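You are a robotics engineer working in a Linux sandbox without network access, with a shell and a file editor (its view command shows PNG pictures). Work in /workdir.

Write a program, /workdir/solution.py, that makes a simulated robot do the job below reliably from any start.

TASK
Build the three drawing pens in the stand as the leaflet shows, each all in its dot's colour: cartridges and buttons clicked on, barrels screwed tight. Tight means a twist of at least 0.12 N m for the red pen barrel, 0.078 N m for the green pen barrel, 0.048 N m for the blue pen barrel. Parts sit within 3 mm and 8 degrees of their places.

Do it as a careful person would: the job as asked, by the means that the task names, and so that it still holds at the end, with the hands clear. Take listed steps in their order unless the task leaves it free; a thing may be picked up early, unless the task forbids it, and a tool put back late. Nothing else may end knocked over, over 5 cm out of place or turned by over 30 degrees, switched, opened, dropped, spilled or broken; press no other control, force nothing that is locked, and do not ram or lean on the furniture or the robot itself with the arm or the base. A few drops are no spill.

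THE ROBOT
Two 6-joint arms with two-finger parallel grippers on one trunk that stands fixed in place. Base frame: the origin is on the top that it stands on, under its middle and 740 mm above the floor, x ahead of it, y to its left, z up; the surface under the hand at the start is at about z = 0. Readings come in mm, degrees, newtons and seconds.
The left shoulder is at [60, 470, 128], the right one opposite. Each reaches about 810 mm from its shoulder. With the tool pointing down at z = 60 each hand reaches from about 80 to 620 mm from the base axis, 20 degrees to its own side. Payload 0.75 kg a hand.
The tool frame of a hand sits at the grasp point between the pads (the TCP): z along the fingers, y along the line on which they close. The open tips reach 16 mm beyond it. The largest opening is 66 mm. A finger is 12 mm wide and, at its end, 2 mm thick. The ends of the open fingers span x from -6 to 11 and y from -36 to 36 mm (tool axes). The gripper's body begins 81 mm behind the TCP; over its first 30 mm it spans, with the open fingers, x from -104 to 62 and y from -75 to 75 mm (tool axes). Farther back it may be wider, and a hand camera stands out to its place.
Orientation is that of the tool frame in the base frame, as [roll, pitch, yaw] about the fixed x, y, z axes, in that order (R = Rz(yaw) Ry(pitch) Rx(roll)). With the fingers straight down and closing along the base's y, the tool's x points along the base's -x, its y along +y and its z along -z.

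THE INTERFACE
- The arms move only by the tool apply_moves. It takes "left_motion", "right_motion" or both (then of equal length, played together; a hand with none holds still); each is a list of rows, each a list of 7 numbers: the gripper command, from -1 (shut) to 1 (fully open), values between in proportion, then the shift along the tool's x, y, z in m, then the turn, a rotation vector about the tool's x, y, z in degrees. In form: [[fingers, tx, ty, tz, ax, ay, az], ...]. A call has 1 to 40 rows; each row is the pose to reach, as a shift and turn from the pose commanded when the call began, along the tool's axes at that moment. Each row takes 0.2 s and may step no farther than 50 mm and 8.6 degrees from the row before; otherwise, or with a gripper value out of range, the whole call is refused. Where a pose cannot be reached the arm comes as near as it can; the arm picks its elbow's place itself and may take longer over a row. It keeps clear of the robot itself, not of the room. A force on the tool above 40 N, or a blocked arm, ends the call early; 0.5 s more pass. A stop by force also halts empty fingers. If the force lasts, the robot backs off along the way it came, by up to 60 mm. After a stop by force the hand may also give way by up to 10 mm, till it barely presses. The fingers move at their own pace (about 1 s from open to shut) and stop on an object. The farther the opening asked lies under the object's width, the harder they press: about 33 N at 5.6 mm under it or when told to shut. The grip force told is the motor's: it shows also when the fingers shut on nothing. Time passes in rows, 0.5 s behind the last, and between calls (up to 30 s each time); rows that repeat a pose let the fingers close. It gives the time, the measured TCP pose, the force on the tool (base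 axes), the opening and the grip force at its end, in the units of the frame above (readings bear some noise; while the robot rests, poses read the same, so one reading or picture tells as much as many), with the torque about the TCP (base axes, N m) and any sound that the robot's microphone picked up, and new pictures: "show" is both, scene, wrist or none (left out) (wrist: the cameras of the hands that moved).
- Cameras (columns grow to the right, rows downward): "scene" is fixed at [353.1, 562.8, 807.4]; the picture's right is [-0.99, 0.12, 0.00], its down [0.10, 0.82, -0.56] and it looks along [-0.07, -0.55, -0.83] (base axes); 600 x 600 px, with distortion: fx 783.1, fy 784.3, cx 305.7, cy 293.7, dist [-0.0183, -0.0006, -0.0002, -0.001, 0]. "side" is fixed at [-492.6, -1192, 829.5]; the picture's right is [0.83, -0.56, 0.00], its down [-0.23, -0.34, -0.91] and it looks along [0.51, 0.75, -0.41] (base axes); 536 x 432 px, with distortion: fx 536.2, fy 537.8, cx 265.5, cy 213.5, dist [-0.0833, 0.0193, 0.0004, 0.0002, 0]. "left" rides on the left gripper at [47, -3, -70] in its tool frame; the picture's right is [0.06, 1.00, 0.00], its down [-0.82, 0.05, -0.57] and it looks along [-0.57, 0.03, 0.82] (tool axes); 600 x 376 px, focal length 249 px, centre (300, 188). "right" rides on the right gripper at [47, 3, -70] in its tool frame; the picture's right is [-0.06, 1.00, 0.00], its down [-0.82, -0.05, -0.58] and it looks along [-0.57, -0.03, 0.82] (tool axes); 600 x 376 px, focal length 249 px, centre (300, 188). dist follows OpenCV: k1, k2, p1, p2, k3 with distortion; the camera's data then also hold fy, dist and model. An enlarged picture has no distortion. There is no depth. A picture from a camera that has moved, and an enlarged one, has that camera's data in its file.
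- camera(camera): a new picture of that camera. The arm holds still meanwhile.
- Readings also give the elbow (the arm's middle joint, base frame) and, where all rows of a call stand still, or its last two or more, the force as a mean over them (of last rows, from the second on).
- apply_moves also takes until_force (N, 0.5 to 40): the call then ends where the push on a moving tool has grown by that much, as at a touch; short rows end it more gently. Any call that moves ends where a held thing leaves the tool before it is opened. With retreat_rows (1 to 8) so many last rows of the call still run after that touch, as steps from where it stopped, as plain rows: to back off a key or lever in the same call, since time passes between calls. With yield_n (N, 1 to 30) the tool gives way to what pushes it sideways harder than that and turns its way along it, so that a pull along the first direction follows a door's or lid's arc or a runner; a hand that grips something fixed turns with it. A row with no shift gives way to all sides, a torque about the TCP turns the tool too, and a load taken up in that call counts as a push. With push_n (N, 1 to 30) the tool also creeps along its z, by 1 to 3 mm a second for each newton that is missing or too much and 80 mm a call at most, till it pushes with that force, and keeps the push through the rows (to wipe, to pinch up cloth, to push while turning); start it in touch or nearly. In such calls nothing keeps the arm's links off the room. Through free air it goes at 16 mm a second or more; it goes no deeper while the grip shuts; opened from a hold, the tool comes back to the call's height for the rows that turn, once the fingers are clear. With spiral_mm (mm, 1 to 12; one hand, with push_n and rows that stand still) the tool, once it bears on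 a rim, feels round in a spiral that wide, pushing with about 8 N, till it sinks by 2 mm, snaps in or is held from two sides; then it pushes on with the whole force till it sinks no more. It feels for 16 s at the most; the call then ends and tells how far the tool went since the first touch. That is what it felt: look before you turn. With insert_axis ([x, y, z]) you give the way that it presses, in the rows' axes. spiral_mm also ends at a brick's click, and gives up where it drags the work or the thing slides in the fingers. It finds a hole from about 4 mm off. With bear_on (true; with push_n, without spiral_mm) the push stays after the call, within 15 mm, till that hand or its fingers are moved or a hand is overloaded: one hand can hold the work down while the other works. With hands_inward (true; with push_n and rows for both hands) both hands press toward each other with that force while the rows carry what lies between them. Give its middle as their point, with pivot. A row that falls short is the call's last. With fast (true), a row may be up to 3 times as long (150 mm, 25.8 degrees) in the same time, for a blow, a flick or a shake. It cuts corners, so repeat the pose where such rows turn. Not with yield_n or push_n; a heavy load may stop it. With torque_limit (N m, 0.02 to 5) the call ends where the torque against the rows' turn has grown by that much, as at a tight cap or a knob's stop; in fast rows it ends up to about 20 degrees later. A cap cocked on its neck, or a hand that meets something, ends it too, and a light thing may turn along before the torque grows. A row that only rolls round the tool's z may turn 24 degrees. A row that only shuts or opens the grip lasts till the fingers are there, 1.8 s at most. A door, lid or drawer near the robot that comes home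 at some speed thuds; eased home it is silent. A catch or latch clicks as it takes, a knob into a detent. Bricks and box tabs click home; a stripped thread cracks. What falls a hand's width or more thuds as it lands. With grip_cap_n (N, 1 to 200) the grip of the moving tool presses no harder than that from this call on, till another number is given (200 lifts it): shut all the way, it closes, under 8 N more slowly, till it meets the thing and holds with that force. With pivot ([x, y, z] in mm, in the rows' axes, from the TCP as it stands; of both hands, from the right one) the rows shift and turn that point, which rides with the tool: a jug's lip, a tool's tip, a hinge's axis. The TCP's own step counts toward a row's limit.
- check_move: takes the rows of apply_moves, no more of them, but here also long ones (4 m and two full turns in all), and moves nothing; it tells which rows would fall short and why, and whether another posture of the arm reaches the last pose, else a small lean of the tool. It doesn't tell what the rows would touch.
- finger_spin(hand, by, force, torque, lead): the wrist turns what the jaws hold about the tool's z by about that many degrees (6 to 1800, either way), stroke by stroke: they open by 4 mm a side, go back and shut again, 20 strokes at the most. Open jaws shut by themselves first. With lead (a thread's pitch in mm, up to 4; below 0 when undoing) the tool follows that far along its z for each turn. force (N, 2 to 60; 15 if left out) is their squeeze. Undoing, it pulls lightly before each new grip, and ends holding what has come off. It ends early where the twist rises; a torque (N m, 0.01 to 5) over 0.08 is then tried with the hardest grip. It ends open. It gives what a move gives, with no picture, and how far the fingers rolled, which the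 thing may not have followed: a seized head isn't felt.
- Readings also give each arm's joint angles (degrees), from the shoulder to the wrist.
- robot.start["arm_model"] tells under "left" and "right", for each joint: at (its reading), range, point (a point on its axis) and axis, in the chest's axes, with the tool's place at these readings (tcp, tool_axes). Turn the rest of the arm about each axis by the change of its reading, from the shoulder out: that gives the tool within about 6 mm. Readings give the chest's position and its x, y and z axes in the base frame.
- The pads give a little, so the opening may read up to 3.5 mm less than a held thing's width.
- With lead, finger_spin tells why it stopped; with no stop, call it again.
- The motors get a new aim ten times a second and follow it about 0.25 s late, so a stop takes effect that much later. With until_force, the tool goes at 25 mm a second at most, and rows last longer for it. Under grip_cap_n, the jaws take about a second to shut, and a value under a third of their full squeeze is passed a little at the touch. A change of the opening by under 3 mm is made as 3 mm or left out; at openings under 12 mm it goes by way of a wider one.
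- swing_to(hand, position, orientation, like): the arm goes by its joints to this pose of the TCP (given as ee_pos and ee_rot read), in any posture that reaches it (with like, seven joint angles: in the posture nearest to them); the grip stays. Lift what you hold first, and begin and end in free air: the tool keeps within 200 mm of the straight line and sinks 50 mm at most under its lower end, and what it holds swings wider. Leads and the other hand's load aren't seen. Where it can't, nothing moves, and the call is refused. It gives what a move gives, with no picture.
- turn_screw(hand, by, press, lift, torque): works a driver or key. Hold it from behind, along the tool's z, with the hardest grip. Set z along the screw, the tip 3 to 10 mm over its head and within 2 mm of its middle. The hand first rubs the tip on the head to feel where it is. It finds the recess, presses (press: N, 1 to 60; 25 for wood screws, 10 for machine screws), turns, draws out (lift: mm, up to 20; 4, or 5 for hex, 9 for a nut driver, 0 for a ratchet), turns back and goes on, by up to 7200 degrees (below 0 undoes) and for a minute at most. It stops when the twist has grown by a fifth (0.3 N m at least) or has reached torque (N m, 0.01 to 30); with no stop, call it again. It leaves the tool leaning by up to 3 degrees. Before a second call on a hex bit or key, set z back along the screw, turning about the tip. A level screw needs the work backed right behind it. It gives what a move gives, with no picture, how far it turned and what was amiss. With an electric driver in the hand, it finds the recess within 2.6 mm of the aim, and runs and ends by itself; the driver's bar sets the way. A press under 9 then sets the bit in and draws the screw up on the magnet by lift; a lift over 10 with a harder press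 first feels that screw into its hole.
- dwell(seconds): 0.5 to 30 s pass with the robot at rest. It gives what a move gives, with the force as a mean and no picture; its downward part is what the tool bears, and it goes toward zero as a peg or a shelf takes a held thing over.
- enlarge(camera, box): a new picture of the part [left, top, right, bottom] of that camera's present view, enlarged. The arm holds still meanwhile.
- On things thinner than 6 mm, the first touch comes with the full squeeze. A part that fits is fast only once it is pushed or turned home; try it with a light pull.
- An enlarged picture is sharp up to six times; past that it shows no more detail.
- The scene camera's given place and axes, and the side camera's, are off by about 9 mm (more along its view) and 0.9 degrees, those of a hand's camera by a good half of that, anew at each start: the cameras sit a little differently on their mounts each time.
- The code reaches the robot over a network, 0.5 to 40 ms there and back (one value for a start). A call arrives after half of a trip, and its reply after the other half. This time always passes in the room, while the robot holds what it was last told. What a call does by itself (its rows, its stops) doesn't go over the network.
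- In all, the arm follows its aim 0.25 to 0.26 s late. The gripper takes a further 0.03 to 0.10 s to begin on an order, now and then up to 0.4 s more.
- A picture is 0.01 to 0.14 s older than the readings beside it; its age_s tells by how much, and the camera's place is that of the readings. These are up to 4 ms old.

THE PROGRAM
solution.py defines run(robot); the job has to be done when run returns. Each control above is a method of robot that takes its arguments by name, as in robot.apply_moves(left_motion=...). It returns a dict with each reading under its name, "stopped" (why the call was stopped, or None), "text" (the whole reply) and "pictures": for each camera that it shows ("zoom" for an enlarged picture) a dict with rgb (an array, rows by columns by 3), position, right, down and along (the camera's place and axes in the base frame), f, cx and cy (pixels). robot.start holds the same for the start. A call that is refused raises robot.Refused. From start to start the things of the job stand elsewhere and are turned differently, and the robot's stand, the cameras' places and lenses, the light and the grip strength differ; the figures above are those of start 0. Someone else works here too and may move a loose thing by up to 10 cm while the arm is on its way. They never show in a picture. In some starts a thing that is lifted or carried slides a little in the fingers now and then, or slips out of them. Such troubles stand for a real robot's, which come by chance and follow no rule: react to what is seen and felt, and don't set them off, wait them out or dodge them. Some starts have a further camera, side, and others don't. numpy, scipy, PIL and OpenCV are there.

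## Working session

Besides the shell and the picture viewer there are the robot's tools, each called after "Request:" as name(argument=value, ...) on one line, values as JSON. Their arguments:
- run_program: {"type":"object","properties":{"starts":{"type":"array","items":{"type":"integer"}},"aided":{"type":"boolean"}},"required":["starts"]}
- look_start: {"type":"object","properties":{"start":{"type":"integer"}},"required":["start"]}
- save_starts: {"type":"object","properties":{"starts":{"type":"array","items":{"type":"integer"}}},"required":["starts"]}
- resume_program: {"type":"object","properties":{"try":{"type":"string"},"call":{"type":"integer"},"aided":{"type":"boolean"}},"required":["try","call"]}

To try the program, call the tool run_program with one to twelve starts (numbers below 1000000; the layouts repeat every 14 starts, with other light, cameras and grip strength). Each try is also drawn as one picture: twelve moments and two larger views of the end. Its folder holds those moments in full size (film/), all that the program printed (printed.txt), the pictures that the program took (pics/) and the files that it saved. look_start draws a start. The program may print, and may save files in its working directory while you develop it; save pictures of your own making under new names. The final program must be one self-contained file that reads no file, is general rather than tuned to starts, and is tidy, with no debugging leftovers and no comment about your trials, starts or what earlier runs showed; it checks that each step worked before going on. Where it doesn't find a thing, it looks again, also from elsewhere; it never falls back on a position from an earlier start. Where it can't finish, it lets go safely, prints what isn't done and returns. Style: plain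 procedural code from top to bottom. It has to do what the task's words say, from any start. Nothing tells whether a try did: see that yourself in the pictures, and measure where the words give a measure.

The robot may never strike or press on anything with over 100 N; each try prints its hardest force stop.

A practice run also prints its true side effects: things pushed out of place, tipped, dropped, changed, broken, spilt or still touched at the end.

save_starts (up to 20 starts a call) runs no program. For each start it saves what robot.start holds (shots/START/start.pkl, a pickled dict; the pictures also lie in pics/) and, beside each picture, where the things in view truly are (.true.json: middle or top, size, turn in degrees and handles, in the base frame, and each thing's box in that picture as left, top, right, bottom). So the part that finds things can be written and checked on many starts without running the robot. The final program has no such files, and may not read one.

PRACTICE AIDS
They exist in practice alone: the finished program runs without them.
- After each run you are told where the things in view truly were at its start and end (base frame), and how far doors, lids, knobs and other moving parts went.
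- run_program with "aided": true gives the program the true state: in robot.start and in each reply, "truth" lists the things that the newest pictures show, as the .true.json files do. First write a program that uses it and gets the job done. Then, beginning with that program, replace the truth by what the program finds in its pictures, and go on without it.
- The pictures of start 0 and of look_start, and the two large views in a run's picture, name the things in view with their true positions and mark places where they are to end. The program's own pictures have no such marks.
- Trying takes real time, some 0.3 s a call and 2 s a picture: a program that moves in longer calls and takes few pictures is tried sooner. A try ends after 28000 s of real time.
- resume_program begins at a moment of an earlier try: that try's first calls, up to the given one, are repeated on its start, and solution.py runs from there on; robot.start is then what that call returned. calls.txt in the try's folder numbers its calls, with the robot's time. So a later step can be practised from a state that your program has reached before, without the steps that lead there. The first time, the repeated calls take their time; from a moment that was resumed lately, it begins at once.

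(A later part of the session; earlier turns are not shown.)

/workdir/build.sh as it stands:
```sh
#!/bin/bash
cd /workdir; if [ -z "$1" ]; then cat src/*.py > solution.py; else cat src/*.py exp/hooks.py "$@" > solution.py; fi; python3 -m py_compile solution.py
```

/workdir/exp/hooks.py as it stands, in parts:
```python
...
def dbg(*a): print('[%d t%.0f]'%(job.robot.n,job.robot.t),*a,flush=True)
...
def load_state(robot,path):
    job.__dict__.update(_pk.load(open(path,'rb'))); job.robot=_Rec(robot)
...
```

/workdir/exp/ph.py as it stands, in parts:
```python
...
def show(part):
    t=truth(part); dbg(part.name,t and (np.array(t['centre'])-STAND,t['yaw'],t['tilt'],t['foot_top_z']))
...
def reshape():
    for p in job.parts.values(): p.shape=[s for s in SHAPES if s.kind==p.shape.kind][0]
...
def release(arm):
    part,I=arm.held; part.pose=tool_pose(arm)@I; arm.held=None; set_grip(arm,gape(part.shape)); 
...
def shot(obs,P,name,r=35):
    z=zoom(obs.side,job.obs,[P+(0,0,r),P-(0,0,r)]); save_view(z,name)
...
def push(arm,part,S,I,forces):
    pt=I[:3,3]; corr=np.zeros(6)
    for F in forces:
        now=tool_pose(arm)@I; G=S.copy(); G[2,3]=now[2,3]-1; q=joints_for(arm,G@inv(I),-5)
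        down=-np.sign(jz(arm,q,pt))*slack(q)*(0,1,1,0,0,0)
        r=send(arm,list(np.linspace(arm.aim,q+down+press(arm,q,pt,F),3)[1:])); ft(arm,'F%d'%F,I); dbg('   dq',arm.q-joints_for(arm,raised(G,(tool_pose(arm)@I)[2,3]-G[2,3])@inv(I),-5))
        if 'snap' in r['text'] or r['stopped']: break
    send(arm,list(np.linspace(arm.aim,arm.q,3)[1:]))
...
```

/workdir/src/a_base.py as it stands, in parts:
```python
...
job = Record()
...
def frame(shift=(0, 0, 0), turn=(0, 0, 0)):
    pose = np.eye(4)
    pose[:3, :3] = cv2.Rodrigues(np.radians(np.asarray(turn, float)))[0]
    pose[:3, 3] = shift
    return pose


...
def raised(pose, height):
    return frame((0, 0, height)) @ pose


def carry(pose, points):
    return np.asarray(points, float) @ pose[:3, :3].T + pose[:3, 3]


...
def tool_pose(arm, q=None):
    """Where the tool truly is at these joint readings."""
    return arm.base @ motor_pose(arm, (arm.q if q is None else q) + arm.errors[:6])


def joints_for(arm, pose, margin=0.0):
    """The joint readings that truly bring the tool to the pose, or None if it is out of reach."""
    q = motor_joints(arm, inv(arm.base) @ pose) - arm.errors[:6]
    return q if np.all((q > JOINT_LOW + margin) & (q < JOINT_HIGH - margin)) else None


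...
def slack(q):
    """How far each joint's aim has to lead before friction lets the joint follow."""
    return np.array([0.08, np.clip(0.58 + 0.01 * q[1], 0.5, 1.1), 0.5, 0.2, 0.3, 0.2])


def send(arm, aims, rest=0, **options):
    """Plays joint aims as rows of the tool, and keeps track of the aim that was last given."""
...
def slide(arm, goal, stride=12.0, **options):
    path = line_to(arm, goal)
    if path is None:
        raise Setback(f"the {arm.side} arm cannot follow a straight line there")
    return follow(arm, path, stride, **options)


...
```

View /workdir/v/a.png

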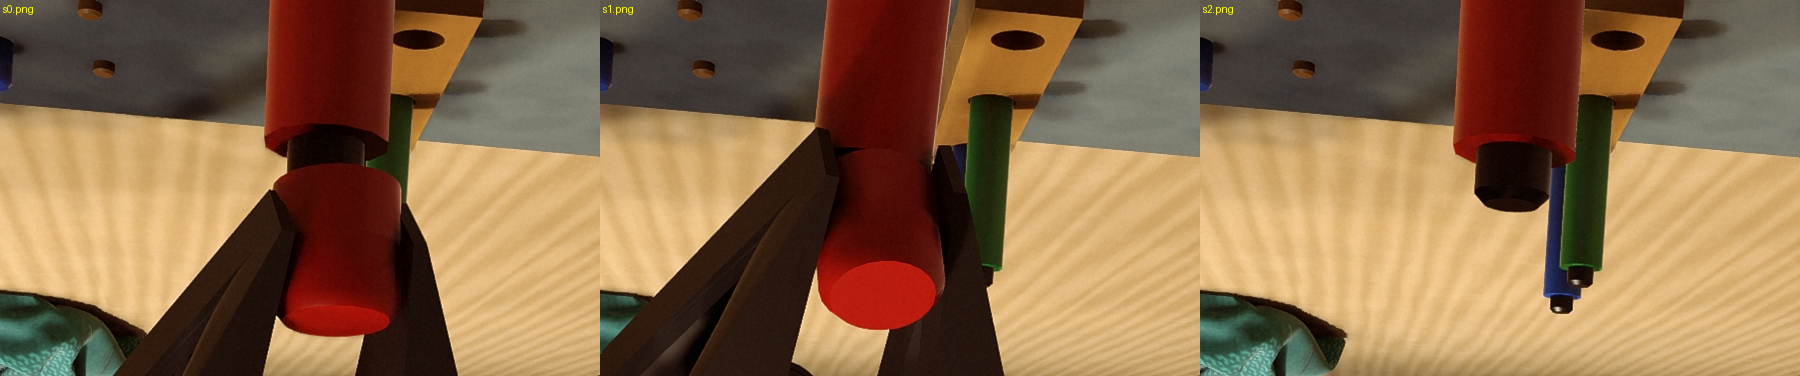

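```bash
cd /workdir
cat > exp/e9.py <<'EOF'
def jac(arm,pt):
    P=lambda q:carry(tool_pose(arm,q),pt)
    return np.array([(P(arm.q+0.01*e)-P(arm.q))/0.01 for e in np.eye(6)]).T
def run(robot):
    load_state(robot,'/workdir/runs/021_start9/state_btn.pkl'); reshape()
    L,R=job.arms; arm=R; part,I=arm.held; S=job.S; Pz=S[:3,3]+(0,0,8); pt=I[:3,3]; E=np.eye(6); cols=[0,3,4]
    P=lambda:carry(tool_pose(arm),pt)
    offs=[(0,0)]*5+[(1,0),(-1,0),(0,1),(0,-1),(1.5,0),(-1.5,0),(0,1.5),(0,-1.5)]+[(0,0)]*6
    for k,off in enumerate(offs):
        g=S[:3,3]+(*off,6); H=frame((*off,6+5))@S@inv(I)
        slide(arm,raised(H,3)); slide(arm,H); qh=joints_for(arm,H)
        for c in range(15):
            J=jac(arm,pt); p=P(); land=p+J[:,1]*(g[2]-p[2])/J[2,1]; e=(g-land)[:2]
            if norm(e)<0.5 or c==14: break
            A=(J-np.outer(J[:,1],J[2]/J[2,1]))[:2,cols]; w=np.array([0.4,1,1])
            d=np.zeros(6); d[cols]=w*(np.linalg.pinv(A*w)@e)
            h=p[2]+J[2]@d-g[2]
            if not 3<h<8: d[1]=(5-h)/J[2,1]
            lead=np.where(np.abs(d)*norm(J,axis=0)>0.15,np.sign(d)*slack(arm.q),0)
            a=arm.q+d+lead; a[[2,5]]=qh[[2,5]]
            send(arm,[a])
        T=tool_pose(arm)@I
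        dz=(g[2]-4-P()[2])/J[2,1]; a=arm.q+E[1]*slack(arm.q)[1]; a[[2,5]]=qh[[2,5]]; send(arm,[a+E[1]*dz/2,a+E[1]*dz])
        dbg(off,'n',c,'hover',T[:3,3]-S[:3,3],T[:2,2]*57.3,'down',P()-S[:3,3],'IN' if P()[2]<137.3 else '')
        if k>=13 and P()[2]<137.3: break
    else: return
    shot(L,Pz,'s0',14)
    push(arm,part,S,I,range(0,25,3)); show(part); shot(L,Pz,'s1',14)
    release(arm); slide(arm,raised(tool_pose(arm),40)); show(part); shot(L,Pz,'s2',14)
EOF
./build.sh exp/ph.py exp/e9.py
```

```text
(no output)
```

Request:
resume_program(try="runs/021_start9", call=364, aided=true)

```text
start 9: the program ran to its end; ended at 648 s after 155 calls; force stops 0; side effects: none; picture: runs/027_start9/film.png
truly, at the start (base frame, mm): red nib unit middle [472.0, 93.0, 20.0], turned -20.0 degrees; green nib unit middle [410.0, 145.0, 20.0], turned -59.0 degrees; blue nib unit middle [256.0, 78.0, 20.0], turned 162.0 degrees; red ink cartridge middle [395.0, 210.0, 40.0], turned -90.0 degrees; red pen barrel middle [395.0, -130.0, 55.0], turned -90.0 degrees; red end button middle [385.0, -296.0, 20.0], turned 77.0 degrees; green ink cartridge middle [395.0, 320.0, 40.0], turned -90.0 degrees; green pen barrel middle [395.0, -185.0, 55.0], turned -90.0 degrees; green end button middle [284.0, -101.0, 20.0], turned 83.0 degrees; blue ink cartridge middle [395.0, 265.0, 40.0], turned -90.0 degrees; blue pen barrel middle [395.0, -240.0, 55.0], turned -90.0 degrees; blue end button middle [257.0, -228.0, 20.0], turned 161.0 degrees
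truly, at the end (base frame, mm): red nib unit middle [353.0, 100.0, 47.0], turned -151.0 degrees; green nib unit middle [410.0, 145.0, 20.0], turned -59.0 degrees; blue nib unit middle [256.0, 78.0, 20.0], turned 162.0 degrees; red pen barrel middle [353.0, 100.0, 100.0], turned 170.0 degrees; red end button middle [353.0, 100.0, 141.0], turned 78.0 degrees; green ink cartridge middle [395.0, 320.0, 40.0], turned -90.0 degrees; green pen barrel middle [395.0, -185.0, 55.0], turned -90.0 degrees; green end button middle [284.0, -101.0, 20.0], turned 83.0 degrees; blue ink cartridge middle [395.0, 265.0, 40.0], turned -90.0 degrees; blue pen barrel middle [395.0, -240.0, 55.0], turned -90.0 degrees; blue end button middle [257.0, -228.0, 20.0], turned 161.0 degrees; pen stand middle [345.0, 40.0, 30.0], turned -90.0 degrees; pen parts board middle [345.0, 40.0, 19.0], turned -90.0 degrees; drawing pen set leaflet middle [614.0, 9.0, 133.0], turned -89.0 degrees
[6 t538] (0, 0) n 3 hover [-0.14  0.2   6.56] [0.25 0.52] down [0.12 0.62 1.  ] IN
[12 t543] (0, 0) n 3 hover [-0.32  0.24  9.5 ] [0.22 0.32] down [-0.51  0.04  1.09] IN
[21 t550] (0, 0) n 6 hover [ 0.3  -0.33 11.48] [-0.38  0.23] down [0.45 0.15 1.28] IN
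[29 t556] (0, 0) n 5 hover [ 0.06 -0.11 12.27] [-0.26  0.11] down [-0.39  0.09  1.06] IN
[46 t569] (0, 0) n 14 hover [-0.66 -0.14 11.1 ] [0.47 0.16] down [-0.15 -0.3   2.64] IN
[51 t572] (1, 0) n 2 hover [ 0.95 -0.45 10.13] [-0.15  0.29] down [-0.04 -1.98  2.  ] IN
[68 t585] (-1, 0) n 14 hover [-1.27  0.98 13.23] [-0.03 -0.86] down [-0.99  2.22  5.94] 
[78 t593] (0, 1) n 7 hover [-0.46  0.58 11.76] [-0.17  0.19] down [-0.64  1.4   1.11] IN
[87 t599] (0, -1) n 6 hover [ 0.28 -1.27  9.47] [ 0.46 -0.25] down [ 1.58 -0.69  4.05] IN
[104 t612] (1.5, 0) n 14 hover [ 3.31 -0.87 12.42] [-0.2  0.4] down [ 4.73 -1.5   5.93] 
[118 t622] (-1.5, 0) n 11 hover [-1.44 -0.23 11.41] [-0.8  0.3] down [-0.06  1.15  6.1 ] 
[125 t627] (0, 1.5) n 4 hover [-0.05  1.62 13.83] [ 0.53 -0.58] down [1.4  2.31 5.93] 
[142 t640] (0, -1.5) n 14 hover [ 0.38 -1.21 10.41] [ 0.33 -0.52] down [1.24 0.01 5.92] 
[146 t643] (0, 0) n 1 hover [-0.22  0.09  9.31] [-0.31  0.62] down [-0.51 -0.18  1.14] IN
   [148 t644 apply_moves] None ['heard: snap']
[148 t644] F0 pos [  8.31  62.04 132.91] axis [-0.23 -0.1 ] aim dz -13.5 F [6.1 9.9 9.5] open 13.2
[148 t644]    dq [ 0.14  0.29 -0.43 -0.28 -0.14  0.21]
[150 t645] red button (array([  9.,  62., 141.]), 77.0, 0, [133.0, 148.0])
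[154 t648] red button (array([  8.,  60., 141.]), 78.0, 0, [133.0, 148.0])
```

```bash
cd /workdir && cat runs/027_start9/printed.txt | cut -c1-200
```

```text
[6 t538] (0, 0) n 3 hover [-0.14  0.2   6.56] [0.25 0.52] down [0.12 0.62 1.  ] IN
[12 t543] (0, 0) n 3 hover [-0.32  0.24  9.5 ] [0.22 0.32] down [-0.51  0.04  1.09] IN
[21 t550] (0, 0) n 6 hover [ 0.3  -0.33 11.48] [-0.38  0.23] down [0.45 0.15 1.28] IN
[29 t556] (0, 0) n 5 hover [ 0.06 -0.11 12.27] [-0.26  0.11] down [-0.39  0.09  1.06] IN
[46 t569] (0, 0) n 14 hover [-0.66 -0.14 11.1 ] [0.47 0.16] down [-0.15 -0.3   2.64] IN
[51 t572] (1, 0) n 2 hover [ 0.95 -0.45 10.13] [-0.15  0.29] down [-0.04 -1.98  2.  ] IN
[68 t585] (-1, 0) n 14 hover [-1.27  0.98 13.23] [-0.03 -0.86] down [-0.99  2.22  5.94] 
[78 t593] (0, 1) n 7 hover [-0.46  0.58 11.76] [-0.17  0.19] down [-0.64  1.4   1.11] IN
[87 t599] (0, -1) n 6 hover [ 0.28 -1.27  9.47] [ 0.46 -0.25] down [ 1.58 -0.69  4.05] IN
[104 t612] (1.5, 0) n 14 hover [ 3.31 -0.87 12.42] [-0.2  0.4] down [ 4.73 -1.5   5.93] 
[118 t622] (-1.5, 0) n 11 hover [-1.44 -0.23 11.41] [-0.8  0.3] down [-0.06  1.15  6.1 ] 
[125 t627] (0, 1.5) n 4 hover [-0.05  1.62 13.83] [ 0.53 -0.58] down [1.4  2.31 5.93] 
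[142 t640] (0, -1.5) n 14 hover [ 0.38 -1.21 10.41] [ 0.33 -0.52] down [1.24 0.01 5.92] 
[146 t643] (0, 0) n 1 hover [-0.22  0.09  9.31] [-0.31  0.62] down [-0.51 -0.18  1.14] IN
   [148 t644 apply_moves] None ['heard: snap']
[148 t644] F0 pos [  8.31  62.04 132.91] axis [-0.23 -0.1 ] aim dz -13.5 F [6.1 9.9 9.5] open 13.2
[148 t644]    dq [ 0.14  0.29 -0.43 -0.28 -0.14  0.21]
[150 t645] red button (array([  9.,  62., 141.]), 77.0, 0, [133.0, 148.0])
[154 t648] red button (array([  8.,  60., 141.]), 78.0, 0, [133.0, 148.0])
```

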